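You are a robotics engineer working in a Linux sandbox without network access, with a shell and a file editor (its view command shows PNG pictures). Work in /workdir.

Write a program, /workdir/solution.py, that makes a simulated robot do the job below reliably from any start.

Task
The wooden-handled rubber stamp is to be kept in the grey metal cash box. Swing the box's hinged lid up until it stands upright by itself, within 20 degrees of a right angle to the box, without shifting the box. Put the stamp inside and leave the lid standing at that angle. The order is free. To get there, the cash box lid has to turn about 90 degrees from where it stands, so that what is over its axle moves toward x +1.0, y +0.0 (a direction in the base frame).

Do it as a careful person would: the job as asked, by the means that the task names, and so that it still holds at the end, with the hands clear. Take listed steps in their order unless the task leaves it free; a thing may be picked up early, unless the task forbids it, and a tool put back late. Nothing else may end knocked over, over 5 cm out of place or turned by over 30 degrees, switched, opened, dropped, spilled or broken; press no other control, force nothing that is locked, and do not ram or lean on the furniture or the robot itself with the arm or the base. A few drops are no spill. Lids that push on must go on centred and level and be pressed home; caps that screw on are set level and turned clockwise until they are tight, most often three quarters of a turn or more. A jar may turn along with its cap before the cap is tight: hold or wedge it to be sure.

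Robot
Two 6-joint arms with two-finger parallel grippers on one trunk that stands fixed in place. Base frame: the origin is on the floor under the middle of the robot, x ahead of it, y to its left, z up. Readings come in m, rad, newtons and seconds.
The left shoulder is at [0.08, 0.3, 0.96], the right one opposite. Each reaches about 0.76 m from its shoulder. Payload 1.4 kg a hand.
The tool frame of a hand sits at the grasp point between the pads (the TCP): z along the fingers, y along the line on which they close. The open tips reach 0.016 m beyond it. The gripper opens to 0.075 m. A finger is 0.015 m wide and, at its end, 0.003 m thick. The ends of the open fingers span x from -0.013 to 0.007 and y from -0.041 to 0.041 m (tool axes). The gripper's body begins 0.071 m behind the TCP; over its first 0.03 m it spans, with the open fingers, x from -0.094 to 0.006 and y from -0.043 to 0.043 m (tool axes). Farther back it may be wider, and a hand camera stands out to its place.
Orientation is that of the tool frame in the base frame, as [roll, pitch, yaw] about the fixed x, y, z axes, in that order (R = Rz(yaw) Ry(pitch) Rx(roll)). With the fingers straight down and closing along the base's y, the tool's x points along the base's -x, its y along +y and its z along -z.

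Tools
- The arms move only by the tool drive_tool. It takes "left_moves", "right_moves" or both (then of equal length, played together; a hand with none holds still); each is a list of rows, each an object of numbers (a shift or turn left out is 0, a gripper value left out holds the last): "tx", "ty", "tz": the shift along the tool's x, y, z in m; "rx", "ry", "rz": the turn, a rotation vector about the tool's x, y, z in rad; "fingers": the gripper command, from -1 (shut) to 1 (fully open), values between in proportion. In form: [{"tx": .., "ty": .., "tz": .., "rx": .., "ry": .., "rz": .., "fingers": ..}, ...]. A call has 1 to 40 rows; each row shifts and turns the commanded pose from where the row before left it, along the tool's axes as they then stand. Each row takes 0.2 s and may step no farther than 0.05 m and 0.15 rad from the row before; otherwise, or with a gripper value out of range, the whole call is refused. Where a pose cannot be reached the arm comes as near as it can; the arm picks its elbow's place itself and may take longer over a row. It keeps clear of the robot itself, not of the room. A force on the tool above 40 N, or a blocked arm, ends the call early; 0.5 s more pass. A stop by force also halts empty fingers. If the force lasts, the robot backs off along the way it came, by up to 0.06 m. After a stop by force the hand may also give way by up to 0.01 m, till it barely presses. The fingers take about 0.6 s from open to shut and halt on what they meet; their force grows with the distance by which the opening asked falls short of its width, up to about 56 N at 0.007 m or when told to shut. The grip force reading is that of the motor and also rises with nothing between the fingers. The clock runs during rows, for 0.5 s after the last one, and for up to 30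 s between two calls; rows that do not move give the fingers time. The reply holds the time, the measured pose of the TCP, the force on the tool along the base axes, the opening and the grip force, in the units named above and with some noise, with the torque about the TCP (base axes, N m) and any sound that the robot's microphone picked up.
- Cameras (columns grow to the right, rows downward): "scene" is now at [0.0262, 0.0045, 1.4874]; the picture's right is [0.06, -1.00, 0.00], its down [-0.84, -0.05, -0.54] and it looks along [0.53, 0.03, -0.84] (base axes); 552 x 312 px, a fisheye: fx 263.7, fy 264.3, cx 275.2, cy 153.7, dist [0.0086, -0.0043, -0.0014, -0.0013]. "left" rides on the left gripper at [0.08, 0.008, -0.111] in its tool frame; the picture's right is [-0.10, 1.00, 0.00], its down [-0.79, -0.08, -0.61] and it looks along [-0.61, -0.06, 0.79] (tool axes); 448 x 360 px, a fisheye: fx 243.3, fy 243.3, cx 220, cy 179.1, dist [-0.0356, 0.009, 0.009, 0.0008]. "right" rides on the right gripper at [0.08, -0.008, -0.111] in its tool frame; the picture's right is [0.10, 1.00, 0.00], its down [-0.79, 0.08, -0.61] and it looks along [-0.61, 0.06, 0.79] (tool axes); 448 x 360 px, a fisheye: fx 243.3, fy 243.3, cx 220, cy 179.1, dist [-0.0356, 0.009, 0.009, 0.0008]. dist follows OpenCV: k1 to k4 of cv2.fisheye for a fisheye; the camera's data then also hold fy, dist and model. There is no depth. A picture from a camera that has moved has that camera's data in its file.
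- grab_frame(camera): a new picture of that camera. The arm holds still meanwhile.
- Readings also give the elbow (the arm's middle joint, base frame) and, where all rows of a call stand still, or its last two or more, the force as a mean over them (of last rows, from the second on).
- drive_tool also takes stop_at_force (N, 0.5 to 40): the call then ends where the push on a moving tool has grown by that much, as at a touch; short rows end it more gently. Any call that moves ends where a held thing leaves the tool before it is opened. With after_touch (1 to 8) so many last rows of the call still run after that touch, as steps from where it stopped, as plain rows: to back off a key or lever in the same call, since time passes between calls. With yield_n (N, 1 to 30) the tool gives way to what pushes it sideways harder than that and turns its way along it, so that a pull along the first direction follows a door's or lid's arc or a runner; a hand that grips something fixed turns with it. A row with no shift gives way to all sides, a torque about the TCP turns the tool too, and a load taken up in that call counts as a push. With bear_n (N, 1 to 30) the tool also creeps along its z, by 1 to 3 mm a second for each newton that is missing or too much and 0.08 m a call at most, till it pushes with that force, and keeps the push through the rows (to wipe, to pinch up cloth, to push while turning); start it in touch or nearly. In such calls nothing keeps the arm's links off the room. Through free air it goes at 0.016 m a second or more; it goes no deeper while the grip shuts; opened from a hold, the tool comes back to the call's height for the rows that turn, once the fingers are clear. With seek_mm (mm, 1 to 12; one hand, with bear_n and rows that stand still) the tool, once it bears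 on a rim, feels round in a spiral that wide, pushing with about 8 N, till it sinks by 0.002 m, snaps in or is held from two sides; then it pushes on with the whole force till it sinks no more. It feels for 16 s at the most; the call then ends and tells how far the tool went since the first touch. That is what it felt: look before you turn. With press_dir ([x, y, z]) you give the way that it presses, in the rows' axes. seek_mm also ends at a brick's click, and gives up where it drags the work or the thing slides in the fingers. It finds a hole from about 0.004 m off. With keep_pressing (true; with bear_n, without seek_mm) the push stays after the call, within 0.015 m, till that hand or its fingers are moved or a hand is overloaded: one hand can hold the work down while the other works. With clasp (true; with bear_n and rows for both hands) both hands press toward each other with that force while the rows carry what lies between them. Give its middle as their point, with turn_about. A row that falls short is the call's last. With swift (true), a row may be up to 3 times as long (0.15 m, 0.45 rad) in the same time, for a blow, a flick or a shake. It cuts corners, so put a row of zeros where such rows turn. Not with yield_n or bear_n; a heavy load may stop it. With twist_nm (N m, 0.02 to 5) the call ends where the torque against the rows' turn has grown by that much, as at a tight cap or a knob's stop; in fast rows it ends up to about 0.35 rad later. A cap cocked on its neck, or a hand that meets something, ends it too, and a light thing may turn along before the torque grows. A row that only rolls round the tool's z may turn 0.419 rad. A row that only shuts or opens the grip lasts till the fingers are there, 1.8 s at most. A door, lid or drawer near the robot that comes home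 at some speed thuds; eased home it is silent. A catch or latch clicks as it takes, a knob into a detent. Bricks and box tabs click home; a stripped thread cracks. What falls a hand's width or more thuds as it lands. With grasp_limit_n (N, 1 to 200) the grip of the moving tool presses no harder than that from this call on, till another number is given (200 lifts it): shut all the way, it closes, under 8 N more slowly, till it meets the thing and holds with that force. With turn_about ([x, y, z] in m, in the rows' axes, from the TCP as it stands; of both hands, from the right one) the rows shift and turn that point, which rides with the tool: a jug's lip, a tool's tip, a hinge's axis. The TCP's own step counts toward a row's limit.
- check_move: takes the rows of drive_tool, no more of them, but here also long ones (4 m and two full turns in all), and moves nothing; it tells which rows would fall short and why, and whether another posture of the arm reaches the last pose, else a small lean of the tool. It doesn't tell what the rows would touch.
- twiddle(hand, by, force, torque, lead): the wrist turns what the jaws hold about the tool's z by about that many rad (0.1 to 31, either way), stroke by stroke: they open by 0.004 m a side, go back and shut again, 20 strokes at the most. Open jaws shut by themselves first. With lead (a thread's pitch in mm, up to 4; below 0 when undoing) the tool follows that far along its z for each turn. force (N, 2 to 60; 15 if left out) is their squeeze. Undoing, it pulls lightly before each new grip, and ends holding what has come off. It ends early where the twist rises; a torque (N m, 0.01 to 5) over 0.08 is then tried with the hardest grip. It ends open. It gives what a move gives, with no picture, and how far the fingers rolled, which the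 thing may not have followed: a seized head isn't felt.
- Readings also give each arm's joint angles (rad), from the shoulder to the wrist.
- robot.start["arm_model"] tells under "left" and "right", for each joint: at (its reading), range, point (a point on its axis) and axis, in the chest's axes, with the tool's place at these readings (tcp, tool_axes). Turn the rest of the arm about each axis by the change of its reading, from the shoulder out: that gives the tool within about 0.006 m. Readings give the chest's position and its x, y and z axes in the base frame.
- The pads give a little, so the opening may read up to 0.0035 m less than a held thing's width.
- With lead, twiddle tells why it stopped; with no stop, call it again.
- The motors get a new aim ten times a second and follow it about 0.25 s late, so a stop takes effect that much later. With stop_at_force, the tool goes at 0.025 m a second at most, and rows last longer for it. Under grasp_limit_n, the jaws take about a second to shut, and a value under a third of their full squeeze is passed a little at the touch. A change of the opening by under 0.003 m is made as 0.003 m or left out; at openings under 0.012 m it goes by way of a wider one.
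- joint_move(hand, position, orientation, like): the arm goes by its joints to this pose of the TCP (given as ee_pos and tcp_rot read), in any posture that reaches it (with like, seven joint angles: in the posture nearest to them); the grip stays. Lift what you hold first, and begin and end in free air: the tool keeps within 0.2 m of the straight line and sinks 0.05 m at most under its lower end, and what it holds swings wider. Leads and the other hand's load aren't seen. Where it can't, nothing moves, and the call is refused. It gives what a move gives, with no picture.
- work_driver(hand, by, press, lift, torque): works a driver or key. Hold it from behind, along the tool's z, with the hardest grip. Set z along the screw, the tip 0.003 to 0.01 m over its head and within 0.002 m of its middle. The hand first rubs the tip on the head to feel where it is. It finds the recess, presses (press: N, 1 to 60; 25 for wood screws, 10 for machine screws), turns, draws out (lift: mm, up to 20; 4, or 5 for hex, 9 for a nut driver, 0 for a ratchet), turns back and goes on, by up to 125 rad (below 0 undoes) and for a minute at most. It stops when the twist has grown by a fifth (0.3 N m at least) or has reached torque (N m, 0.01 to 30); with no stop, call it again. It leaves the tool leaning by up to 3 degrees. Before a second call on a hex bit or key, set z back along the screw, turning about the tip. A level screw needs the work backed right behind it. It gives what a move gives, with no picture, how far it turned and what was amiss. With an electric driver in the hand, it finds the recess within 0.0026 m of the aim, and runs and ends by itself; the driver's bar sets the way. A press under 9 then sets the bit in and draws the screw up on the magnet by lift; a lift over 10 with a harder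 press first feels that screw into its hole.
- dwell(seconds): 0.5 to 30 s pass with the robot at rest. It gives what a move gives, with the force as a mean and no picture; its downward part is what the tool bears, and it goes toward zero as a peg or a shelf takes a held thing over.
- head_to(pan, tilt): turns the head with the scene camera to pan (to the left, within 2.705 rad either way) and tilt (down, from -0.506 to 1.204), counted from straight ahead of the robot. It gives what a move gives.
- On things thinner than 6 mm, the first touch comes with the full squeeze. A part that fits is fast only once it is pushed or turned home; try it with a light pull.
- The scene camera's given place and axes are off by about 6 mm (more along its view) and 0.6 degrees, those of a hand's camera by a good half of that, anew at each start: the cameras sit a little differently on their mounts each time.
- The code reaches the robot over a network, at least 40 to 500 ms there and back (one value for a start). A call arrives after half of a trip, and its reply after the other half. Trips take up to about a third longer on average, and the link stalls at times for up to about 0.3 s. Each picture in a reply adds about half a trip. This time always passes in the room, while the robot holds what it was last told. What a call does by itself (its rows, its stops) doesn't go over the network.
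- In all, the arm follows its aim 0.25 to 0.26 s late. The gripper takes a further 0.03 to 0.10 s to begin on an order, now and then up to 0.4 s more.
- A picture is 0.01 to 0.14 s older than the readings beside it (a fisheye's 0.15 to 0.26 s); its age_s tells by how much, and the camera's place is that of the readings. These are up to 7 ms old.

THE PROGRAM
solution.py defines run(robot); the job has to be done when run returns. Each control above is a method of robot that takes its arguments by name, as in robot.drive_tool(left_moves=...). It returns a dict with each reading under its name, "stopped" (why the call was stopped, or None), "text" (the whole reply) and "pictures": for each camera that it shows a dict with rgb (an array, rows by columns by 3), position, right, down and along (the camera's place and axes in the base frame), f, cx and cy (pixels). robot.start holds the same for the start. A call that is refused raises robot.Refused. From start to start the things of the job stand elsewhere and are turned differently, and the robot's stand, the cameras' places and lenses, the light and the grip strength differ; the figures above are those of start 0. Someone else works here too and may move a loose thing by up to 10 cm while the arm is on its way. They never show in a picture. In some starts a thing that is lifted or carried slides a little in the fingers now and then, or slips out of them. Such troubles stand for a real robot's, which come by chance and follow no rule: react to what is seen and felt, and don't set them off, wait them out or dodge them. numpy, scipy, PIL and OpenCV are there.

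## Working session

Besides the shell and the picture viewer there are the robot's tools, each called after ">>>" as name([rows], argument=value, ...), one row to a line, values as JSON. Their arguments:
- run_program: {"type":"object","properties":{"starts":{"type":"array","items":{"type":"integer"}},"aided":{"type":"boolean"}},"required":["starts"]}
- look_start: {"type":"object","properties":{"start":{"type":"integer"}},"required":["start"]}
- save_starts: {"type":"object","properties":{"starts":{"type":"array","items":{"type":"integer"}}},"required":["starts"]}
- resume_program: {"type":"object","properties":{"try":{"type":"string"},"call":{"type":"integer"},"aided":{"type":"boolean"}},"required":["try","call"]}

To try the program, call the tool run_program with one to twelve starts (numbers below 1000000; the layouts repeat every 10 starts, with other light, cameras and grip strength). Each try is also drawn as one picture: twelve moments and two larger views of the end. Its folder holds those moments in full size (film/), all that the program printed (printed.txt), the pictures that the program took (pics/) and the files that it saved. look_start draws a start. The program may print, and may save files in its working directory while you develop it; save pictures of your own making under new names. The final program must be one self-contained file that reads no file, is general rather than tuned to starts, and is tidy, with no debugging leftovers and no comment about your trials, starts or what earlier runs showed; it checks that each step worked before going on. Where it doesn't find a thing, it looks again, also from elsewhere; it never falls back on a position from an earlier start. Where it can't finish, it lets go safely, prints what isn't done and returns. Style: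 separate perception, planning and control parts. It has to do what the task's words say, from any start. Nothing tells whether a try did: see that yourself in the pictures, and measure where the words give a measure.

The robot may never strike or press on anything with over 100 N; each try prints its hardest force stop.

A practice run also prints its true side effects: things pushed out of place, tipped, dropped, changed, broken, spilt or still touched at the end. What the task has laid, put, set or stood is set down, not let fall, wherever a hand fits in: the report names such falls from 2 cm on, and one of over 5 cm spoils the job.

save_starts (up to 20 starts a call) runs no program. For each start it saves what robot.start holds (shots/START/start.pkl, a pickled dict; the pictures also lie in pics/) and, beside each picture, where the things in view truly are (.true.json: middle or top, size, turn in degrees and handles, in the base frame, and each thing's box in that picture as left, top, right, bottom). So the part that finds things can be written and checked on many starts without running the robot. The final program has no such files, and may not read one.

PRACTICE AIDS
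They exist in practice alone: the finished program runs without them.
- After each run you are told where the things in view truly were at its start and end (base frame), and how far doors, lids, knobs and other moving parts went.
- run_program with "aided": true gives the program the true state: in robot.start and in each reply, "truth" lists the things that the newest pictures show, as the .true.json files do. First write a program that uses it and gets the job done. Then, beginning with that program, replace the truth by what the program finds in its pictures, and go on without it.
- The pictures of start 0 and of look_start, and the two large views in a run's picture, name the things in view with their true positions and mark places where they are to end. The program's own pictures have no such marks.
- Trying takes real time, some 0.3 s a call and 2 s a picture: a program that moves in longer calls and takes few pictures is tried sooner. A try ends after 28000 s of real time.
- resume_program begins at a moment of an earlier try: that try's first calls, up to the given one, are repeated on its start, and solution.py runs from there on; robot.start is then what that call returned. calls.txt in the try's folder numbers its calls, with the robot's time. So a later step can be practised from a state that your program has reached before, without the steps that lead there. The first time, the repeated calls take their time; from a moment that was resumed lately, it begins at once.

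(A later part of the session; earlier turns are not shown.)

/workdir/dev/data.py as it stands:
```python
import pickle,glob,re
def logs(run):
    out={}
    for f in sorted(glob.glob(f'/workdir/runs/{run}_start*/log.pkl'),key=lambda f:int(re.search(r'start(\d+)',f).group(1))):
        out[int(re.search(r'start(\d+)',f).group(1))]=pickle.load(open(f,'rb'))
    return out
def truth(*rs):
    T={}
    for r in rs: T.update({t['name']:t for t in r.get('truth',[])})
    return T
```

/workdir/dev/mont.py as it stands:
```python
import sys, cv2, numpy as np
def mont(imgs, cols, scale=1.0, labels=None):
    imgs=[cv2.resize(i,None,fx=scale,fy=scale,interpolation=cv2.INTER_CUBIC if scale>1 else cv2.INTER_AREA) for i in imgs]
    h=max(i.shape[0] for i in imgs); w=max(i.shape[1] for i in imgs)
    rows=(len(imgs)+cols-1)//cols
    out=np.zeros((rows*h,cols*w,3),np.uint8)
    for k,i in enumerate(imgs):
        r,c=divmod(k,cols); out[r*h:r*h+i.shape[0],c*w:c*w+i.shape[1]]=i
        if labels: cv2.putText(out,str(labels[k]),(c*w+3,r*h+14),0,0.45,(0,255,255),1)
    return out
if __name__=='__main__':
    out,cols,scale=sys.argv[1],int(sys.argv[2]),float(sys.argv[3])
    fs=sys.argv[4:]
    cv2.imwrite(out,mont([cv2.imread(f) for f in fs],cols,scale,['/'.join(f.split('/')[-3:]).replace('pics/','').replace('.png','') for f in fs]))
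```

```bash
cd /workdir && cat src/h_planstamp.py src/f_plan.py
```

```text
# =============================================================================
# Planning: taking the stamp and setting it down
# =============================================================================

def shortfall(room, ample, least):
    """A cost: 0 where the room is ample, 1 where it is just enough, infinite below that."""
    return np.where(room < least, np.inf, (np.maximum(ample - room, 0) / (ample - least)) ** 2)


def at_height(tool, held, height):
    """The tool raised or lowered until the held stamp's lowest point is at a height."""
    return tool.shifted((height - stamp_bottom(tool @ held)) * Z)


class Grip(typing.NamedTuple):
    """A way to hold the stamp: one of its points, of some width, at a point between the pads."""

    hold: np.ndarray
    width: float
    pad: np.ndarray
    R: np.ndarray
    tilt: float
    drawback: float

    def tool(self, stamp, back=0.0):
        return pose_with(self.pad + back * Z, stamp(self.hold), self.R)

    def standoff(self, stamp):
        return self.tool(stamp, 0.06).shifted(0.02 * Z)


def stamp_holds():
    """Point, width, closing direction and drawback of each place where the stamp can be held."""
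    for around, slant in itertools.product(np.radians(np.arange(0, 360, 12)), (0, -0.4, 0.4)):
        yield KNOB, 0.031, turn(around * Z) @ turn(slant * Y) @ X, 3 * abs(slant)
    for end, sign in itertools.product((-1, 1), (-1, 1)):
        yield np.array([end * 0.023, 0, 0.01]), 0.0205, sign * Z, 0.5
        yield np.array([end * 0.018, 0, 0.01]), 0.031, sign * Y, 0.5


def possible_grips(stamp):
    for hold, width, closing, drawback in stamp_holds():
        closing = stamp.R @ closing
        if abs(closing[2]) > 0.7:
            continue
        across = unit(np.cross(closing, -Z))
        steepest = np.stack([across, closing, np.cross(across, closing)], axis=1)
        for tilt, depth in itertools.product(np.arange(-60, 66, 5), (0, 0.005, 0.01)):
            R = steepest @ turn(-np.radians(tilt) * Y)
            yield Grip(hold, width, PAD + depth * Z, R, tilt,
                       drawback + 70 * depth + 0.5 * np.radians(tilt - 40) ** 2)


class StampPlan:
    """Chooses how one hand takes the stamp, and where in the box it sets it down."""

    def __init__(self, arm, site, mount):
        self.arm, self.site = arm, site
        housing = housing_points(mount)
        self.housing = np.concatenate([housing, housing[::3] - 0.03 * Z])

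    def lookouts(self):
        """Poses from which the hand's camera sees the open box."""
        heading = self.arm.heading_to(self.site.box.p)
        return [self.beside_box(x, side, height, heading, tilt) for x, side, height, tilt in
                [(-0.08, 0.15, 0.19, 38), (-0.04, 0.08, 0.16, 45), (-0.1, 0.2, 0.2, 25)]]

    def search_poses(self):
        """Poses from which the hand's camera sees into the box, beside it and behind it."""
        heading = self.arm.heading_to(self.site.box.p)
        return [self.beside_box(x, side, 0.2, share * heading, tilt) for x, side, share, tilt in
                [(-0.06, 0.06, 1, 35), (-0.08, 0.26, 0.3, 45), (0.08, 0.24, 1, 60)]]

    def beside_box(self, x, side, height, heading, tilt):
        place = self.site.box((x, self.arm.outward * side, height))
        return Pose(place, tool_turn(heading, np.radians(tilt)))

    def strain(self, tools, width):
        """The cost of each tool pose in room, reach and posture, and the opening to use there."""
        farther = [tool.shifted(0.01 * self.arm.ahead(tool.p)) for tool in tools]
        angles, reached = self.arm.solve(farther)
        lifts_straight = self.arm.reaches([tool.shifted(0.08 * Z) for tool in farther])
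        wrist = (angles - (self.arm.low + self.arm.high) / 2)[:, -2:]
        cost = np.where(reached, wrist ** 2 @ (0.5, 0.25) + 0.8 * ~lifts_straight, np.inf)
        opening = np.zeros(len(tools))
        for i in np.flatnonzero(reached):
            cost[i] += 2 * shortfall(self.site.clearance(tools[i](self.housing)), 0.03, 0.006)
            if np.isfinite(cost[i]):
                tightness, opening[i] = self.best_opening(tools[i], width[i])
                cost[i] += tightness
        return cost, opening

    def best_opening(self, tool, width):
        options = []
        for play, drawback in ((0.036, 0), (0.026, 0.15), (0.018, 0.4)):
            room = self.site.clearance(tool(finger_points(width + play)))
            options.append((shortfall(room, 0.012, 0.003) + drawback, width + play))
        return min(options)

    def grip(self):
        """Cost, grip and opening of the best way to take the stamp that also gets it into the box."""
        stamp = self.site.stamp
        grips = list(possible_grips(stamp))
        cost, opening = self.strain([g.tool(stamp) for g in grips], [g.width for g in grips])
        cost += [g.drawback for g in grips]
        emptied = copy.copy(self)
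        emptied.site = copy.copy(self.site)
        emptied.site.stamp = None
        best, tried = (np.inf, None, None), set()
        for i in np.argsort(cost):
            if cost[i] >= best[0] or len(tried) > 12:
                break
            if (grips[i].tilt, grips[i].width) in tried:
                continue
            tried.add((grips[i].tilt, grips[i].width))
            total = cost[i] + emptied.set_down(grips[i].tool(stamp), stamp, grips[i].width)[0]
            if total < best[0]:
                best = total, grips[i], opening[i]
        return best

    def spots(self, R):
        """Places on the box's floor for the stamp with this rotation, and what each one costs."""
        box = self.site.box
        body = STAMP_BODY @ R.T @ box.R
        low, high = body.min(axis=0), body.max(axis=0)
        middles = corners(np.arange(-0.06, 0.061, 0.004), np.arange(-0.1, 0.101, 0.004), [0])
        spots = middles - (low + high) / 2 * (1, 1, 0) + (BOX_FLOOR - low[2]) * Z
        from_walls = (BOX_INSIDE - (np.abs(middles) + (high - low) / 2)[:, :2]).min(axis=1)
        coins = (self.site.coins + 0.01 * Z - spots[:, None]) @ box.R.T @ R
        from_coins = stamp_distance(coins).min(axis=1, initial=1) - COIN_RADIUS
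        on_coins = np.maximum(0.5 - from_coins / 0.016, 0)
        off_middle = (np.maximum(np.linalg.norm(middles, axis=1) - 0.04, 0) / 0.035) ** 2
        near_lid = np.maximum(middles[:, 0] + 0.01, 0) / 0.03
        near_wall = 2 * shortfall(from_walls, 0.02, 0.005)
        return box(spots), near_wall + near_lid + on_coins + off_middle

    def set_down(self, tool, stamp, width):
        """Cost, tool pose and opening for letting go, for a stamp that is held like this."""
        held = tool.inv @ stamp
        level = levelling(stamp)
        lean = np.linalg.norm(level)
        swept = self.arm.heading_to(self.site.box.p) - self.arm.heading_to(tool.p)
        tools, costs = [], []
        for share, yaw in itertools.product((1, 0.6, 0.3, 0) if lean > 0.06 else (1,),
                                            np.radians(np.arange(-60, 61, 12))):
            R = turn((swept + yaw) * Z) @ turn(share * level) @ stamp.R
            spots, cost = self.spots(R)
            cost += 25 * ((1 - share) * lean) ** 2 + 5 * np.linalg.norm(spots - stamp.p, axis=1)
            for _ in range(8):
                i = np.argmin(cost)
                tools.append(Pose(spots[i], R) @ held.inv)
                costs.append(cost[i])
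                cost[np.linalg.norm(spots - spots[i], axis=1) < 0.02] = np.inf
        strain, opening = self.strain(tools, [width] * len(tools))
        i = np.argmin(strain + costs)
        return strain[i] + costs[i], tools[i], opening[i]

    def over_rim(self, tool, held):
        """The tool raised until the held stamp clears the rim, leaning out if the reach needs it."""
        middle, axis = (tool @ held)(STAMP_MIDDLE), np.cross(self.arm.ahead(tool.p), Z)
        height = self.site.box.p[2] + BOX_RIM + 0.022
        for lean in np.radians(np.arange(0, 25, 3)):
            pose = at_height(tool.nudged(np.r_[0, 0, 0, lean * axis], middle), held, height)
            if self.arm.reaches([pose.shifted(0.005 * (Z + self.arm.ahead(pose.p)))])[0]:
                return pose
        raise Trouble("the arm cannot lift the stamp over the rim there")


# =============================================================================
# Planning: reach and ways through free air
# =============================================================================

class Trouble(Exception):
    """A step of the job did not work."""


def tool_turn(heading, tilt, roll=0.0):
    """The tool leaning from straight down toward a heading, then rolled about its fingers."""
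    return turn(heading * Z) @ turn(-tilt * Y) @ np.diag([-1.0, 1, -1]) @ turn(roll * Z)


def placed(poses, points):
    return np.array([pose(points) for pose in poses])


class Arm:
    """Kinematics of one arm, for stacks of joint angles.

    `drift` and `twist` tell how far the true tool lies from where the motors read it.
    """

    def __init__(self, start, side):
        model = start["arm_model"][side]
        chest = Pose(start["chest position"], np.transpose(start["chest axes"]))
        limits = np.array(model["range"])
        moving = limits[:, 1] > limits[:, 0]
        self.low, self.high = (limits[moving] + (0.05, -0.05)).T
        self.rest = np.array(model["at"])[moving]
        self.points = chest(model["point"])[moving]
        self.axes = unit(np.array(model["axis"])[moving] @ chest.R.T)
        self.tool = chest @ Pose(model["tcp"], np.transpose(model["tool_axes"]))
        self.base = self.points[0]
        self.outward = np.sign(self.base[1])
        self.drift, self.twist = np.zeros(3), np.eye(3)

    def heading_to(self, point):
        return np.arctan2(point[1] - self.base[1], point[0] - self.base[0])

    def ahead(self, point):
        return unit((point - self.base) * (1, 1, 0))

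    def parking(self, table_height):
        """A pose off to the side, where the hand hides nothing from the head's camera."""
        place = (self.base[0] + 0.24, self.base[1] + self.outward * 0.02, table_height + 0.22)
        return Pose(place, tool_turn(self.outward * 0.1, 0.35))

    def forward(self, angles):
        """Tool positions, rotations and Jacobians."""
        R, p = np.tile(np.eye(3), (len(angles), 1, 1)), np.zeros((len(angles), 3))
        joints = []
        for point, axis, angle in zip(self.points, self.axes, (angles - self.rest).T):
            pivot = R @ point + p
            joints.append((pivot, R @ axis))
            R = R @ turn(angle[:, None] * axis)
            p = pivot - R @ point
        tcp = R @ self.tool.p + p
        columns = [np.c_[np.cross(axis, tcp - pivot), axis] for pivot, axis in joints]
        return tcp + self.drift, R @ self.tool.R @ self.twist, np.stack(columns, axis=-1)

    def solve(self, poses, lever=0.2):
        """Joint angles for tool poses, and whether each is reached. A radian weighs `lever` m."""
        places, turns = np.array([t.p for t in poses]), np.array([t.R for t in poses])
        angles = np.tile(self.rest, (len(poses), 1))
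        weight = np.repeat([1, lever], 3)[:, None]
        for _ in range(35):
            p, R, J = self.forward(angles)
            miss = weight * np.c_[places - p, turn_vector(turns @ np.swapaxes(R, 1, 2))][..., None]
            J = weight * J
            urge = np.sum(J * miss, axis=1)
            J *= np.where(urge > 0, angles < self.high, angles > self.low)[:, None]
            Jt = np.swapaxes(J, 1, 2)
            step = np.linalg.solve(Jt @ J + 1e-4 * np.eye(J.shape[2]), Jt @ miss)[..., 0]
            step /= np.maximum(1, np.abs(step).max(axis=1, keepdims=True) / 0.3)
            angles = np.clip(angles + step, self.low, self.high)
        return angles, np.linalg.norm(miss[..., 0], axis=1) < 0.001

    def reaches(self, poses):
        return self.solve(poses)[1]

    def nearest(self, poses):
        """The poses, those beyond reach leaning or drawn in as far as the joints demand."""
        angles, reached = self.solve(poses, lever=0.04)
        return [pose if fine else Pose(p, R)
                for pose, fine, p, R, _ in zip(poses, reached, *self.forward(angles))]

    def within_reach(self, poses):
        return itertools.compress(poses, self.reaches(poses))

    def sweep(self, stops):
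        """Tool poses on the way through several postures."""
        legs = [np.linspace(a, b, 2 + int(np.abs(b - a).max() / 0.06))[1:]
                for a, b in zip(stops, stops[1:])]
        return [Pose(p, R) for p, R, _ in zip(*self.forward(np.concatenate(legs)))]


def plan_route(arm, site, body, start, goal, margins):
    """Tool poses from start to goal that keep a body (tool frame) clear of the site.

    The first of the margins that can be kept is kept, except where an end is closer than that.
    """
    def aside(pose, up, back, out):
        return pose.shifted(up * Z - back * arm.ahead(pose.p) + out * arm.outward * Y)

    ends = site.clearance(placed([start, goal], body)) - 0.004
    detours = [(0, 0, 0), (0.025, 0, 0), (0, 0.05, 0), (0.04, 0.04, 0), (0.08, 0, 0),
               (0.02, 0.12, 0), (0.08, 0.1, 0), (0.14, 0.03, 0), (0.02, 0.1, 0.05),
               (0.03, 0.2, 0.02)]
    pairs = sorted(itertools.product(detours, detours), key=np.sum)
    for margin, (first, last) in itertools.product(margins, pairs):
        stops, reached = arm.solve([start, aside(start, *first), aside(goal, *last), goal])
        if not reached[1:].all():
            continue
        route = arm.sweep(stops)
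        gone = np.array([[pose.gap(end)[0] for end in (start, goal)] for pose in route])
        needed = np.minimum(margin, (ends + 0.08 * gone).min(axis=1))
        if np.all(site.clearance(placed(route, body)) >= needed):
            note("route", margin, first, last, len(route))  #DEV
            return route
    raise Trouble("there is no clear way for the hand")
```

```bash
cd /workdir && grep -n -E "^(stamp|box |costs|search|TROUBLE|grip|spot|accept|miss)" runs/015_start55/notes.txt; cat dev/tplan.py; cat src/b_shapes.py
```

```text
7:box [0.6086 0.1384 0.7604] -0.5172 0.0
8:search [0.8674] [21.6272]
9:stamp [ 0.655  -0.0524  0.7763] [ 0.0096  0.9999 -0.0046] coins []
15:box parts [1. 1.]
19:box parts [0.9672 1.    ]
23:box parts [0.9672 1.    ]
47:box parts [0.2885 0.5714]
76:box [0.61   0.1404 0.7608] -0.2542 105.0
77:search [0.8681] [21.7281]
78:stamp [ 0.6547 -0.0522  0.7772] [ 0.0137  0.9998 -0.0114] coins [ 0.0088  0.0144  0.0122 -0.0612 -0.0218  0.0504 -0.0281 -0.0302]
79:costs [inf inf]
80:TROUBLE neither hand can take the stamp into the box
84:box [0.6106 0.1404 0.7608] -0.2601 105.0
85:search [0.866] [21.7316]
86:stamp [ 0.6548 -0.0523  0.7765] [ 0.007  1.    -0.001] coins [ 0.0082  0.0144  0.0135 -0.0614 -0.0228  0.0507 -0.0287 -0.0302]
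87:costs [inf inf]
88:TROUBLE neither hand can take the stamp into the box
92:box [0.6099 0.1404 0.7608] -0.2664 105.0
93:search [0.8685] [21.7376]
94:stamp [ 0.6545 -0.0522  0.7771] [ 0.007   0.9999 -0.01  ] coins [ 0.0093  0.0141  0.0138 -0.0611 -0.0221  0.0507 -0.028  -0.0302]
95:costs [inf inf]
96:TROUBLE neither hand can take the stamp into the box
100:box [0.6103 0.1404 0.7608] -0.1532 105.0
101:search [0.8642] [22.1373]
102:stamp [ 0.6701 -0.0537  0.7616] [-0.0237  0.0016  0.9997] coins [ 0.0074  0.014   0.0117 -0.0611 -0.0224  0.0508 -0.0285 -0.0301]
103:costs [2.1643 1.8564]
109:box parts [0.9877]
111:grip [0.    0.    0.061] 55 [-0.002  0.     0.   ] 0.067
114:search [0.9395] [31.501]
115:accept [ 0.6714 -0.057   0.7617] 0.0014
119:accept [ 0.6705 -0.0568  0.7615] -0.0005
120:miss 0.035 [-5.4756  1.468  33.3873]
123:accept [ 0.6708 -0.0566  0.7611] 0.0002
124:miss 0.015 [ 5.8276 -0.1272 14.8998]
127:accept [ 0.6742 -0.0559  0.7614] 0.0014
128:miss 0 [-0.6271  0.4036  1.503 ]
133:spot 1.8291 [-0.04   0.012  0.004] 0.067
138:box parts [0.9811]
159:box [0.609  0.1405 0.7612] -0.207 105.0
160:search [0.8719] [27.3689]
161:stamp [0.5668 0.1525 0.7669] [-0.036   0.0333  0.9988] coins [ 0.0074  0.014   0.0117 -0.0611 -0.0224  0.0508 -0.0285 -0.0301]
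exec(open('/workdir/dev/env.py').read())
note=lambda *a: None
MOUNT={'right':Pose((0.08,-0.008,-0.111),Rotation.from_matrix(np.array([[.1,1,0],[-.79,.08,-.61],[-.61,.06,.79]]).T).as_matrix()),'left':Pose((0.08,0.008,-0.111),Rotation.from_matrix(np.array([[-.1,1,0],[-.79,-.08,-.61],[-.61,-.06,.79]]).T).as_matrix())}
def mk(s):
    st=pickle.load(open(f'/workdir/shots/{s}/start.pkl','rb')); T={}
    for f in glob.glob(f'/workdir/shots/{s}/pics/*.true.json'): T.update({t['name']:t for t in json.load(open(f))['things']})
    site=Site(); site.box=Pose((*T['cash box']['centre'][:2],.76)); site.lid=LID_STOP; site.coins=np.array([(-.02,.05,.004),(.01,.015,.004),(-.025,-.03,.004),(.015,-.06,.004)])
    site.stamp=Pose((*T['rubber stamp']['centre'][:2],.76),turn(np.radians(T['rubber stamp']['yaw'])*Z)); return st,site
def test(st,site,side='right'):
    arm=Arm(st,side); P=StampPlan(arm,site,MOUNT[side]); t=time.time(); c,g,op=P.grip(); t=time.time()-t
    if g is None: return None
    stamp=site.stamp; tool=g.tool(stamp); held=tool.inv@stamp
    body=np.r_[finger_points(.075),housing_points(MOUNT[side])]
    try:
        r0=plan_route(arm,site,body,P.lookouts()[0],arm.nearest([g.standoff(stamp)])[0],(0.03,.018))
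        site.stamp=None; c2,put,op2=P.set_down(tool,stamp,g.width); loc=site.box.inv@put@held
        r=plan_route(arm,site,np.r_[finger_points(.03),housing_points(MOUNT[side]),held(STAMP_BODY)],P.over_rim(tool,held),P.over_rim(put,held),(0.017,.012))
    except Trouble as e: return 'NOROUTE '+str(site.stamp is None)
    finally: site.stamp=stamp
    hd=np.degrees(np.arctan2(-g.R[0,1],g.R[1,1])-arm.heading_to(tool.p))
    return f"c {c:.2f} ({c2:.2f}) hold {(g.hold*1e3).round()} tilt {g.tilt} head {hd:.0f} dep {g.pad[2]} op {op:.3f}/{op2:.3f} spot {(loc.p[:2]*1e3).round()} yaw {np.degrees(loc.yaw):.0f} turn {np.degrees(tool.gap(put)[1]):.0f} top {max(stamp_bottom(p@held) for p in r)-.76:.3f} room {site.clearance(put(P.housing))*1e3:.0f} coin {1e3*(stamp_distance((put@held).inv(site.box(site.coins+.01*Z))).min()-.012):.0f} look {arm.reaches(P.lookouts()+P.search_poses()).astype(int)} {t:.1f}s"
if __name__=='__main__':
    for s in range(10): print(s,test(*mk(s)))
# =============================================================================
# Shapes of the things and of the hand (metres)
# =============================================================================

def corners(xs, ys, zs):
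    return np.array(list(itertools.product(xs, ys, zs)))


def filled(body):
    """Points that fill a convex body given by its corners."""
    pairs = np.array(list(itertools.combinations(body, 2)))
    between = [pairs[:, 0] * share + pairs[:, 1] * (1 - share) for share in (0.25, 0.5, 0.75)]
    return np.concatenate([body] + between)


def block_distance(points, low, high):
    """Distance of points from an axis-aligned block, below 0 inside it."""
    beyond = np.maximum(np.subtract(low, points), np.subtract(points, high))
    return np.linalg.norm(np.maximum(beyond, 0), axis=-1) + np.minimum(beyond.max(axis=-1), 0)


# Box frame: origin under its middle on the table, x toward the hinge, z up.
BOX_X, BOX_Y = 0.084, 0.125
BOX_INSIDE = np.array([0.080, 0.121])
BOX_WALL, BOX_FLOOR, BOX_RIM = 0.003, 0.004, 0.053
HINGE = np.array([0.086, 0.0, 0.054])
LID_TOP, CARRY_HANDLE_TOP = 0.082, 0.099
LID_STOP = np.radians(105)
LIP_Y, LIP_UNDERSIDE, LIP_DEPTH = 0.035, 0.056, 0.007
COIN_RADIUS = 0.012


def lid_at(angle):
    """Where points of the shut lid go, in the box frame, when it is opened by an angle."""
    return Pose().nudged(np.r_[0, 0, 0, angle * Y], HINGE)


# Stamp frame: origin under its middle, x along the block, z up the handle, the label toward -y.
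BLOCK = np.array([(-0.031, -0.0155, 0.0), (0.031, 0.0155, 0.0205)])
BLOCK_WOOD = BLOCK + [(0, 0, 0.004), (0, 0, 0)]
LABEL = np.array([(-0.025, -0.0155, 0.005), (0.025, -0.0155, 0.0163)])
# The turned handle is a row of balls.
HANDLE_CENTRES = np.outer([24, 28, 32, 36, 40, 44.5, 49.5, 54, 59, 62.5], 0.001 * Z)
HANDLE_RADII = np.array([8.4, 8.2, 7.7, 7.4, 7.9, 9.3, 11.1, 12.8, 14.5, 15.7]) * 0.001
STAMP_MIDDLE, KNOB = 0.033 * Z, 0.061 * Z
STAMP_BODY = np.concatenate([filled(corners(*BLOCK.T))] + [
    centre + radius * unit(corners(*[(-1, 0, 1)] * 3))
    for centre, radius in zip(HANDLE_CENTRES[4::5], HANDLE_RADII[4::5])])
# What points up when it rests: on its rubber, on a long side, or on an end and the knob.
RESTING_UPS = unit([Z, Y, -Y, (0.946, 0, -0.324), (-0.946, 0, -0.324)])


def stamp_distance(points):
    """Distance of points (stamp frame) from the stamp."""
    handle = np.linalg.norm(points[..., None, :] - HANDLE_CENTRES[1::2], axis=-1) - HANDLE_RADII[1::2]
    return np.minimum(handle.min(axis=-1), block_distance(points, *BLOCK))


def stamp_bottom(stamp):
    return stamp(STAMP_BODY)[:, 2].min()


def levelling(stamp):
    """The least turn, as a rotation vector, after which the stamp would rest on a level floor."""
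    ups = RESTING_UPS @ stamp.R.T
    return swing(ups[np.argmax(ups[:, 2])], Z)


# Tool frame: the end of a finger's inner face when the jaws are shut, and the middle of the pads.
FINGERTIP = np.array([-0.001, 0.0, 0.018])
PAD = np.array([-0.002, 0.0, 0.0])
FULL_OPENING = 0.075
PALM_BODY = corners((-0.094, 0.006), (-0.046, 0.046), (-0.071, -0.1))
WRIST_BODY = corners((-0.078, -0.01), (-0.034, 0.034), (-0.1, -0.19))
CAMERA_BODY = corners((-0.02, 0.02), (-0.02, 0.02), (-0.035, 0.002))


def finger_body(opening, sign):
    """Corners of one finger in the tool frame."""
    shape = np.array([(0.005, 0, 0.018), (-0.008, 0, 0.018), (0.005, 0.003, 0.018),
                      (0.006, 0, -0.07), (-0.08, 0, -0.07),
                      (0.006, 0.026, -0.055), (0.006, 0.026, -0.07), (-0.08, 0.026, -0.07)])
    return (shape + opening / 2 * Y) * (1, sign, 1)


@functools.lru_cache(maxsize=32)
def finger_points(opening):
    """Points on both fingers, closest together near their tips."""
    shares = np.array([0, 0.08, 0.17, 0.28, 0.42, 0.6, 0.8, 1])[:, None, None]
    points = []
    for sign in (-1, 1):
        body = finger_body(opening, sign)
        tips, roots = body[[0, 1, 2, 1, 1]], np.r_[body[[3, 4, 5, 7]], [body[3:5].mean(axis=0)]]
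        points.append((tips + shares * (roots - tips)).reshape(-1, 3))
    return np.concatenate(points)


def housing_points(mount):
    """Points in the palm, the wrist, and the camera with its stalk."""
    stalk = np.linspace(mount(-0.02 * Z), (-0.01, 0, -0.14), 8)
    return np.concatenate([filled(PALM_BODY), filled(WRIST_BODY), filled(mount(CAMERA_BODY)), stalk])


class Site:
    """What is known of the work place. The box's pose also gives the table's height."""

    def __init__(self):
        self.box = self.stamp = None
        self.lid, self.stamp_fell = 0.0, False
        self.coins = np.zeros((0, 3))

    @property
    def lid_stands(self):
        return abs(self.lid - np.pi / 2) <= np.radians(20)

    @property
    def stamp_stored(self):
        if self.stamp is None:
            return False
        body = self.box.inv(self.stamp(STAMP_BODY))
        within_walls = np.all(np.abs(body[:, :2]) < BOX_INSIDE + 0.015)
        return within_walls and body[:, 2].min() < BOX_RIM / 2

    def height_of(self, stamp):
        """How far a stamp is above the table or the box's floor, whichever is under it."""
        in_box = np.all(np.abs(self.box.inv(stamp(STAMP_MIDDLE))[:2]) < (BOX_X, BOX_Y))
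        return stamp_bottom(stamp) - self.box.p[2] - in_box * BOX_FLOOR

    def clearance(self, points):
        """Least distance of points from the table, the box, its lid and the resting stamp."""
        local = self.box.inv(points)
        from_wall = np.abs(block_distance(local[..., :2], (-BOX_X, -BOX_Y), (BOX_X, BOX_Y)))
        on_lid = lid_at(self.lid).inv(local)
        distances = [
            local[..., 2],
            np.hypot(from_wall, np.maximum(local[..., 2] - BOX_RIM, 0)) - BOX_WALL,
            block_distance(on_lid, (-BOX_X - LIP_DEPTH, -BOX_Y, BOX_RIM), (BOX_X, BOX_Y, LID_TOP)),
            block_distance(on_lid, (-0.008, -0.06, LID_TOP), (0.008, 0.06, CARRY_HANDLE_TOP))]
        if self.stamp is not None:
            distances.append(stamp_distance(self.stamp.inv(points)))
        return np.min(distances, axis=(0, -1))
```

View /workdir/runs/015_start55/pics/048_scene.png

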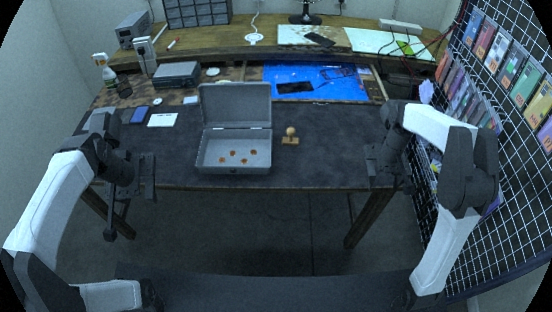

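```bash
cd /workdir && cat src/e_stamp.py src/j_control.py
```

```text
# =============================================================================
# Perception: the stamp and the coins, by their warm colour
# =============================================================================

def wood_map(view):
    """For each pixel, from 0 to 1, how much of it shows orange wood or copper."""
    rgb = cv2.GaussianBlur(view.rgb, (0, 0), 0.7)
    lit = rgb[view.grey >= np.percentile(view.grey, 30)] + 1
    cast = np.median(lit / lit.mean(axis=1, keepdims=True), axis=0)
    red, green, blue = np.moveaxis(rgb / cast, 2, 0)
    warmth = np.maximum(np.minimum(red - blue, 2.4 * (red - green)), 0)
    purity = ndimage.maximum_filter(warmth / (red + blue + 16), 3)
    share = warmth / (ndimage.maximum_filter(warmth, 5) + 1)
    return np.clip(2 * share - 0.4, 0, 1) * np.clip((purity - 0.13) / 0.1, 0, 1)


def stamp_outline(pose, rays):
    """How far each ray passes outside the stamp's bare wood, below 0 if through it."""
    eye, rays = pose.inv.p, rays @ pose.R
    normals = unit(np.cross(rays[:, None], np.eye(3)))

    def block_outline(low, high, rounding):
        half = (high - low) / 2 - rounding
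        slabs = np.abs(normals @ (eye - (low + high) / 2)) - np.abs(normals) @ half
        return slabs.max(axis=1) - rounding

    balls = HANDLE_CENTRES - eye
    passing = np.sqrt(np.maximum(np.sum(balls ** 2, axis=1) - (rays @ balls.T) ** 2, 0))
    outline = np.minimum((passing - HANDLE_RADII).min(axis=1), block_outline(*BLOCK_WOOD, 0.004))
    if eye[1] < LABEL[0, 1]:
        outline = np.maximum(outline, -block_outline(*LABEL, 0))
    return outline


def best_of(fits):
    return max(fits, key=lambda fit: fit[0], default=(0, None))


class WoodFinder:
    """Finds the stamp and the coins in a picture that was taken from a known place."""

    LEAST_OVERLAP = 0.7

    def __init__(self, view, camera, site):
        self.view, self.camera, self.site = view, camera, site
        self.wood = wood_map(view)

    def patches(self, height):
        """Middle and area of each warm patch, supposing that it is at this height."""
        mask = ndimage.binary_opening((self.wood > 0.65) & self.view.usable, np.ones((3, 3)))
        count, _, stats, middles = cv2.connectedComponentsWithStats(np.uint8(mask))
        rays = self.view.rays(middles[1:count]) @ self.camera.R.T
        ranges = (self.camera.p[2] - height) / np.maximum(-rays[:, 2], 0.01)
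        areas = stats[1:, cv2.CC_STAT_AREA] * ranges ** 2 / self.view.focal.prod()
        return self.camera.p + rays * ranges[:, None], areas

    def coins(self):
        """Middles of the coins on the box's floor, in the box frame."""
        middles, areas = self.patches(self.site.box.p[2] + BOX_FLOOR)
        middles = self.site.box.inv(middles)
        on_floor = np.all(np.abs(middles[:, :2]) < BOX_INSIDE, axis=1)
        return middles[on_floor & (areas < 2 * np.pi * COIN_RADIUS ** 2)]

    def telling(self, rays, point):
        """Which rays toward a point neither are stopped by the box nor end on a coin."""
        in_box = self.site.box.inv @ self.camera
        spots = in_box(rays * in_box.p[2] / np.maximum(-rays @ in_box.R[2], 0.01)[:, None])
        spots += (in_box.p - spots) * BOX_FLOOR / in_box.p[2]
        from_coins = np.linalg.norm(spots[:, None] - self.site.coins, axis=-1)
        free = np.all(from_coins > COIN_RADIUS + 0.003, axis=1)
        walls = [(Pose(), axis, sign * (BOX_X, BOX_Y)[axis]) for axis in (0, 1) for sign in (-1, 1)]
        for frame, axis, level in walls + [(lid_at(self.site.lid), 2, BOX_RIM)]:
            camera = frame.inv @ in_box
            ahead, heading = level - camera.p[axis], rays @ camera.R[axis]
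            if ahead * (camera(point)[axis] - level) > 0:
                hits = camera(rays * (ahead / (heading + 1e-12))[:, None])
                on_wall = block_distance(hits, (-BOX_X, -BOX_Y, 0), (BOX_X, BOX_Y, BOX_RIM)) < 0.003
                free &= ~on_wall | (ahead * heading < 0)
        return free

    def fit(self, guess, blurs, rays_at_most=1500):
        """Moves the stamp's silhouette onto the wood. Gives their overlap and the stamp's pose."""
        state = np.zeros(guess.size)
        for blur in blurs:
            pose = guess.at(state)
            pixel_size = np.linalg.norm(pose(STAMP_MIDDLE)) / self.view.focal[0]
            margin = 0.004 + 2 * blur + 3 * pixel_size
            softness = np.hypot(0.9 * pixel_size, 1.15 * blur)
            shape = self.view.pixels(pose(STAMP_BODY))
            low, high = shape.min(axis=0) - margin / pixel_size, shape.max(axis=0) + margin / pixel_size
            pitch = max(1.0, np.sqrt(np.prod(high - low) / rays_at_most))
            pixels = np.mgrid[low[0]:high[0]:pitch, low[1]:high[1]:pitch].reshape(2, -1).T
            rays = self.view.rays(pixels)
            keep = (nearest(self.view.usable, pixels) & self.telling(rays, pose(STAMP_MIDDLE))
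                    & (stamp_outline(pose, rays) < margin))
            wood = sample(cv2.GaussianBlur(self.wood, (0, 0), blur / pixel_size + 0.1), pixels[keep])
            rays = rays[keep]

            def cover(state):
                return 0.5 - 0.5 * np.tanh(stamp_outline(guess.at(state), rays) / softness)

            state = least_squares(lambda s: np.r_[3 * (cover(s) - wood), s], state,
                                  method="lm", ftol=1e-3).x
        smallest = 0.0005 / (pitch * pixel_size) ** 2
        both, either = np.minimum(cover(state), wood).sum(), np.maximum(cover(state), wood).sum()
        return both / max(either, smallest), self.camera @ guess.at(state)

    def guess(self, stamp, shift, angle, pivot=STAMP_MIDDLE):
        local = self.camera.inv @ stamp
        return Guess(local, spread(shift, angle, self.camera.R.T), local(pivot))

    def track(self, stamp):
        """The resting stamp's pose near an expected one, or None if it is not there."""
        overlap, found = self.fit(self.guess(stamp, 0.005, 0.03), (0.005, 0.002, 0))
        note("track", overlap, 1e3 * (found(KNOB) - stamp(KNOB)), np.degrees(turn_vector(found.R @ stamp.R.T)))  #DEV
        return found if overlap > self.LEAST_OVERLAP else None

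    def slid(self, stamp, hold, closing):
        """The held stamp's pose if it has clearly slid or swung from the expected one, or None."""
        as_expected, _ = self.fit(self.guess(stamp, 1e-6, 0), (0,))
        swung = [stamp.nudged(np.r_[0, 0, 0, by * closing], stamp(hold)) for by in (0, -0.4, 0.4)]
        overlap, found = best_of(
            self.fit(self.guess(pose, (0.001, 0.001, 0.004), 0.1, hold), (0.008, 0.004, 0.002, 0))
            for pose in swung)
        note("slid?", as_expected, overlap, 1e3 * (found(KNOB) - stamp(KNOB)), np.degrees(turn_vector(found.R @ stamp.R.T)))  #DEV
        return found if overlap > max(as_expected + 0.08, self.LEAST_OVERLAP) else None

    def resting_near(self, middle):
        """The best fit of a stamp that stands or lies about there."""
        rough = []
        for up, yaw in itertools.product(RESTING_UPS[:4], np.arange(8) * np.pi / 4):
            stamp = pose_with(STAMP_MIDDLE, middle, turn(yaw * Z) @ turn(swing(up, Z)))
            stamp = stamp.shifted(-self.site.height_of(stamp) * Z)
            rough.append(self.fit(self.guess(stamp, (0.03, 0.03, 0.004), (0, 0, 0.8)),
                                  (0.007, 0.002), 350))
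        rough.sort(key=lambda fit: -fit[0])
        return best_of(self.fit(self.guess(stamp, 0.004, (0.04, 0.04, 0.3)), (0.002, 0))
                       for _, stamp in rough[:5])

    def search(self):
        """The stamp's pose anywhere on the table within reach, or None."""
        middles, areas = self.patches(self.site.box.p[2] + 0.025)
        within_reach = block_distance(middles[:, :2], *WORK_AREA) < 0
        likely = within_reach & (areas > 0.0005) & (areas < 0.006)
        order = np.argsort(np.abs(np.log(areas[likely] / 0.002)))
        fits = [self.resting_near(middle) for middle in middles[likely][order[:4]]]
        note("search", [f[0] for f in fits], areas[likely] * 1e4)  #DEV
        overlap, found = best_of(fits)
        return found if overlap > self.LEAST_OVERLAP else None

    def search_from_afar(self):
        """Like `search`, but the stamp's distance is taken from its floor, not from its size."""
        stamp = self.search()
        if stamp is None:
            return None
        sight = stamp(STAMP_MIDDLE) - self.camera.p
        return stamp.shifted(-self.site.height_of(stamp) * sight / sight[2])


# =============================================================================
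# Control: the head and one hand
# =============================================================================

class Head:
    """Brings the site up to date from the head's camera."""

    GAZES = [(0.0, 0.9), (-0.3, 0.8), (0.3, 1.0)]
    TABLE_HEIGHTS = (0.76, 0.86, 0.66)

    def __init__(self, robot, site):
        self.robot, self.site = robot, site

    def look(self, pan, tilt):
        self.robot.head_to(pan=pan, tilt=tilt)
        self.robot.dwell(seconds=0.5)
        view = View(self.robot.grab_frame(camera="scene")["pictures"]["scene"])
        keep(view, side="scene")  #DEV
        return view

    def see_box(self, view):
        site = self.site
        heights, depth = (self.TABLE_HEIGHTS, 0.06) if site.box is None else ([site.box.p[2]], 0.005)
        for height in heights:
            found = find_box(view, height, depth)
            if found is not None:
                site.box, site.lid = found
                note("box", site.box.p, np.degrees(site.box.yaw), np.degrees(site.lid))  #DEV
                return True
        return False

    def survey(self):
        """Finds the box, its lid's angle, the coins and the stamp, looking around if need be."""
        site, box_seen = self.site, False
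        site.stamp = None
        for gaze in self.GAZES:
            view = self.look(*gaze)
            if self.see_box(view):
                box_seen = True
                finder = WoodFinder(view, view.pose, site)
                site.stamp = finder.search_from_afar()
                if site.stamp is not None:
                    if site.lid_stands and not site.stamp_stored:
                        site.coins = finder.coins()
                    note("stamp", site.stamp.p, site.stamp.R[2], "coins", site.coins[:, :2].ravel())  #DEV
                    return
        if not box_seen:
            raise Trouble("the box is not to be seen")


class Hand:
    """Drives one hand and keeps track of where it truly is.

    Three poses differ on this soft arm: `aim` is commanded, `read` is what the motors report
    and `pose` is that reading corrected by what the hand's camera saw of the box.
    """

    ROWS_A_CALL = 40

    def __init__(self, robot, side, site):
        self.robot, self.side, self.site = robot, side, site
        self.arm = Arm(robot.start, side)
        self.take(robot.start)
        self.aim = self.read
        self.parked, self.calibrated = True, False
        self.finger_views = []
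        self.mount = self.read.inv @ self.grab().pose

    def take(self, reply):
        R = Rotation.from_euler("xyz", reply[self.side + "_tcp_rot"]).as_matrix()
        self.read = Pose(reply[self.side + "_ee_pos"], R)
        self.opening = reply[self.side + "_opening"]
        self.reply = reply  #DEV

    @property
    def pose(self):
        return Pose(self.read.p + self.arm.drift, self.read.R @ self.arm.twist)

    @property
    def camera(self):
        return self.pose @ self.mount

    def as_read(self, pose):
        return Pose(pose.p - self.arm.drift, pose.R @ self.arm.twist.T)

    def grab(self):
        picture = self.robot.grab_frame(camera=self.side)["pictures"][self.side]
        if not self.calibrated and self.opening > FULL_OPENING - 0.001:
            self.finger_views.append(View(picture))
        return View(picture)

    def look(self):
        """A picture of the hand's camera in which the hand itself is ruled out."""
        view = self.grab()
        if not self.calibrated and len(self.finger_views) > 1:
            mount = fit_mount(self.finger_views[-3:], self.mount)
            if mount is not None:
                self.mount, self.calibrated = mount, True
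        for body in (finger_body(self.opening, -1), finger_body(self.opening, 1),
                     PALM_BODY, WRIST_BODY):
            view.hide(self.mount.inv(body))
        keep(view, side=self.side, pose=self.pose, read=self.read, mount=self.mount, opening=self.opening, truth=self.reply.get("truth"), box=self.site.box, stamp=self.site.stamp, coins=self.site.coins)  #DEV
        return view

    def fit_box(self, view, near):
        shift, angle, coarsest, tries = (0.004, 0.014, 3, 2) if near else (0.014, 0.06, 8, 4)
        guess = Guess(self.camera.inv @ self.site.box, spread(shift, angle), self.mount.inv.p)
        return fit_box(view, self.site.lid, guess, coarsest, tries)

    def locate(self, view, near=True):
        """Corrects the hand's pose by where the box appears. Tells whether the box was seen."""
        box = (near and self.fit_box(view, near=True)) or self.fit_box(view, near=False)
        if box is not None:
            pose = self.site.box @ box.inv @ self.mount.inv
            self.arm.drift, self.arm.twist = pose.p - self.read.p, self.read.R.T @ pose.R
            note("locate", self.arm.drift * 1e3, np.degrees(turn_vector(self.arm.twist)))  #DEV
        return box is not None

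    def locate_from(self, lookouts):
        """Goes from lookout to lookout until both the fingers and the box have been seen."""
        if self.opening < FULL_OPENING - 0.001:
            self.set_fingers(FULL_OPENING)
        for lookout in self.arm.within_reach(lookouts):
            self.travel(lookout)
            if self.locate(self.look(), near=False) and self.calibrated:
                return
        raise Trouble(f"the {self.side} hand does not see the box where it was")

    def send(self, aims, **fingers):
        """Plays one row for each aim."""
        rows = []
        for before, after in zip([self.aim] + aims, aims):
            step = before.inv @ after
            values = np.r_[step.p, turn_vector(step.R)].tolist()
            rows.append(dict(zip(("tx", "ty", "tz", "rx", "ry", "rz"), values), **fingers))
        reply = self.robot.drive_tool(**{self.side + "_moves": rows})
        self.take(reply)
        stopped = reply["stopped"] or ("out of reach" in reply["text"] and "out of reach")
        self.aim = self.read if stopped else aims[-1]
        trace(self)  #DEV
        if stopped:
            raise Trouble(f"the {self.side} hand was stopped ({stopped})")

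    def move(self, goals, stride):
        """Moves the aim through poses, by `stride` metres a row at most, then lets it rest."""
        goals, aims = [self.as_read(goal) for goal in self.arm.nearest(goals)], []
        for start, goal in zip([self.aim] + goals, goals):
            distance, angle = start.gap(goal)
            count = max(1, int(np.ceil(max(distance / stride, angle / (4 * stride)))))
            aims += [start.toward(goal, row / count) for row in range(1, count + 1)]
        aims.append(goals[-1])
        self.parked = False
        for first in range(0, len(aims), self.ROWS_A_CALL):
            self.send(aims[first:first + self.ROWS_A_CALL])

    def move_on(self, goal, point, stride=0.008):
        """Moves a point of the tool to its goal, aiming off by as much as the arm lags now."""
        self.move([goal.shifted(self.aim(point) - self.read(point))], stride)

    def travel(self, goal, held=None):
        """Goes to a pose through free air, slowly if the stamp is held."""
        body = [finger_points(self.opening), housing_points(self.mount)]
        margins, stride = (0.03, 0.018), 0.035
        if held is not None:
            body.append(held(STAMP_BODY))
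            margins, stride = (0.017, 0.012), 0.02
        goal, = self.arm.nearest([goal])
        route = plan_route(self.arm, self.site, np.concatenate(body), self.pose, goal, margins)
        self.move(route, stride)
        if self.pose.gap(goal)[0] > 0.035:
            raise Trouble(f"the {self.side} hand did not arrive")

    def back_off(self):
        self.move([self.pose.shifted(0.055 * Z - 0.02 * self.pose.R[:, 2])], 0.012)

    def park(self):
        if self.parked:
            return
        parking = self.arm.parking(self.site.box.p[2])
        try:
            self.travel(parking)
        except Trouble:
            self.back_off()
            self.travel(parking)
        self.aim, self.parked = self.read, True

    def set_fingers(self, opening):
        self.send([self.aim] * 3, fingers=float(2 * opening / FULL_OPENING - 1))
```

```bash
cd /workdir && cat dev/env.py dev/note.py dev/build.sh; for r in runs/011_* runs/015_*; do echo $r $(grep -E "^stamp" $r/notes.txt | sed 's/coins.*//' | awk -F'[][]' '{print "["$4"]"}' | tr '\n' ' '); done
```

```text
import sys,glob,pickle,time,json; sys.path.insert(0,'/workdir/dev')
from mont import mont
from data import *
for f in sorted(glob.glob('/workdir/src/*.py'))+['/workdir/dev/note.py']: exec(compile(open(f).read(),f,'exec'))
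def toolpose(r,side): return Pose(r[side+'_ee_pos'],Rotation.from_euler('xyz',r[side+'_tcp_rot']).as_matrix())
def loadv(f):
    p=json.load(open(f[:-4]+'.json')); p['rgb']=cv2.imread(f)[:,:,::-1].copy(); return View(p)
def canvas(v,s=2,gam=.7): return cv2.resize((255*(v.rgb[:,:,::-1]/255)**gam).astype(np.uint8),None,fx=s,fy=s,interpolation=2)
def dots(im,px,s,col):
    for p in px: cv2.circle(im,tuple(int(round(q)) for q in((p+.5)*s-.5)),1,col,-1)
    return im
def draw(v,fit,s=2):
    im=canvas(v,s); px=v.pixels(fit.pose(fit.debug[0]['point']))
    dots(im,px[fit.hits],s,(0,255,0)); return dots(im,px[~fit.hits],s,(0,0,255))
def kept(run):
    out=[]; f=open(f'/workdir/runs/{run}/kept.pkl','rb')
    while True:
        try: k=pickle.load(f)
        except EOFError: return out
        v=View.__new__(View); v.rgb=k['rgb'].astype(np.float32); v.grey=v.rgb.mean(2); v.usable=k['usable']; v.pose=Pose(*k['vpose']); v.focal,v.centre,v.lens=k['focal'],k['centre'],k['lens']
        out.append((v,{a:(Pose(*b) if isinstance(b,tuple) else b) for a,b in k.items()}))
np.set_printoptions(precision=4, suppress=True, linewidth=200)  #DEV
def note(*a): print(*[np.round(x, 4) if isinstance(x, (float, list)) else x for x in a], file=open('notes.txt', 'a'))  #DEV
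import pickle  #DEV
KEPT = []  #DEV
def keep(view, **k):  #DEV
    KEPT.append(dict(rgb=view.rgb.astype(np.uint8), usable=view.usable, vpose=(view.pose.p, view.pose.R), focal=view.focal, centre=view.centre, lens=view.lens, **{a: ((b.p, b.R) if isinstance(b, Pose) else b) for a, b in k.items()}))  #DEV
    pickle.dump(KEPT[-1], open("kept.pkl", "ab"))  #DEV
def trace(h):  #DEV
    T = {t['name']: t for t in h.reply.get('truth', [])}  #DEV
    extra = [l for l in h.reply['text'].split('\n') if not l.startswith(('time', 'left', 'right', 'chest', 'head'))]  #DEV
    note('   .', h.side[0], h.reply['time'], h.pose.p, 'lag', (1e3 * (h.aim.p - h.read.p)).round(1), 'F', h.reply[h.side + '_force'], 'op', h.opening, *([T.get('cash box lid', {}).get('now'), T.get('cash box', {}).get('centre'), T.get('cash box', {}).get('yaw'), *[T.get('rubber stamp', {}).get(k) for k in ('centre', 'yaw', 'tilt')]] if T else []), *extra)  #DEV
#!/bin/bash
# dev/build.sh dev|final
cd /workdir
if [ "$1" = final ]; then cat src/*.py | grep -v '#DEV$' > solution.py; else cat src/*.py dev/note.py $2 > solution.py; fi
python -m py_compile solution.py && rm -rf __pycache__ && wc -l solution.py
runs/011_start20 [-0.0222 -0.0273 0.9994] [-0.0232 -0.0192 0.9995] [-0.0239 -0.0164 0.9996]
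runs/011_start21 [-0.0011 0.0103 0.9999] [-0.0022 0.0101 0.9999] [-0.034 -0.0913 0.9952]
runs/011_start22 [ 0.0086 -0.0182 0.9998] [ 0.0055 -0.0179 0.9998] [-0.0161 -0.0241 0.9996]
runs/011_start23 [ 0.003 -0.0031 1. ] [ 0.0046 -0.0074 1. ] [-0.0034 0.0615 0.9981]
runs/011_start24 [-0.0016 -0.0319 0.9995] [ 0.0011 -0.0282 0.9996] [-0.0026 -0.1266 0.9919]
runs/011_start25 [0.0014 0.0063 1. ] [-0.004 0.0022 1. ] [ 0.0349 -0.057 0.9978]
runs/011_start26 [-0.0008 -0.0528 0.9986] [-0.0011 -0.0419 0.9991] [0.0593 0.0042 0.9982]
runs/011_start27 [-0.0329 0.0172 0.9993] [ 0.0245 -0.0244 0.9994] [0.0018 0.0208 0.9998]
runs/011_start28 [-0.0118 -0.0019 0.9999] [-0.0128 0.0003 0.9999] [ 0.0379 -0.0008 0.9993]
runs/011_start29 [-0.0024 -0.0366 0.9993] [ 0.0041 -0.0293 0.9996] [ 0.0047 -0.0379 0.9993]
runs/015_start50 [-0.0194 0.0031 0.9998] [-0.0127 0.0033 0.9999] [-0.017 -0.1059 0.9942]
runs/015_start51 [-0.0054 -0.0024 1. ] [-0.0063 -0.0026 1. ] [ 0.9364 -0.1278 -0.3268]
runs/015_start52 [ 0.0354 -0.0354 0.9987] [ 0.0315 -0.0295 0.9991] [0.0307 0.0459 0.9985]
runs/015_start53 [ 0.0217 -0.0143 0.9997] [ 0.0163 -0.0151 0.9998] [0.0277 0.0745 0.9968]
runs/015_start54 [-0.0081 -0.0253 0.9996] [-0.0064 -0.0223 0.9997] [ 0.0153 -0.0676 0.9976]
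runs/015_start55 [ 0.0096 0.9999 -0.0046] [ 0.0137 0.9998 -0.0114] [ 0.007 1. -0.001] [ 0.007 0.9999 -0.01 ] [-0.0237 0.0016 0.9997] [-0.036 0.0333 0.9988]
runs/015_start56 [-0.0059 -0.0248 0.9997] [-0.0061 -0.0355 0.9994] [-0.0134 -0.044 0.9989]
runs/015_start57 [ 0.0075 -0.0227 0.9997] [ 0.0164 -0.0204 0.9997] [-0.0171 -0.0594 0.9981]
runs/015_start58 [-0.0217 0.0185 0.9996] [-0.0296 0.0219 0.9993] [-0.0137 -0.0053 0.9999]
runs/015_start59 [ 0.0022 -0.0692 0.9976] [ 0.0033 -0.0592 0.9982] [ 0.0201 -0.0897 0.9958]
runs/015_start60 [-0.0336 0.0057 0.9994] [-0.027 0.0063 0.9996] [-0.0285 -0.0239 0.9993]
runs/015_start61 [-0.0058 -0.0043 1. ] [0.0006 0.0008 1. ] [0.0034 0.1073 0.9942]
```

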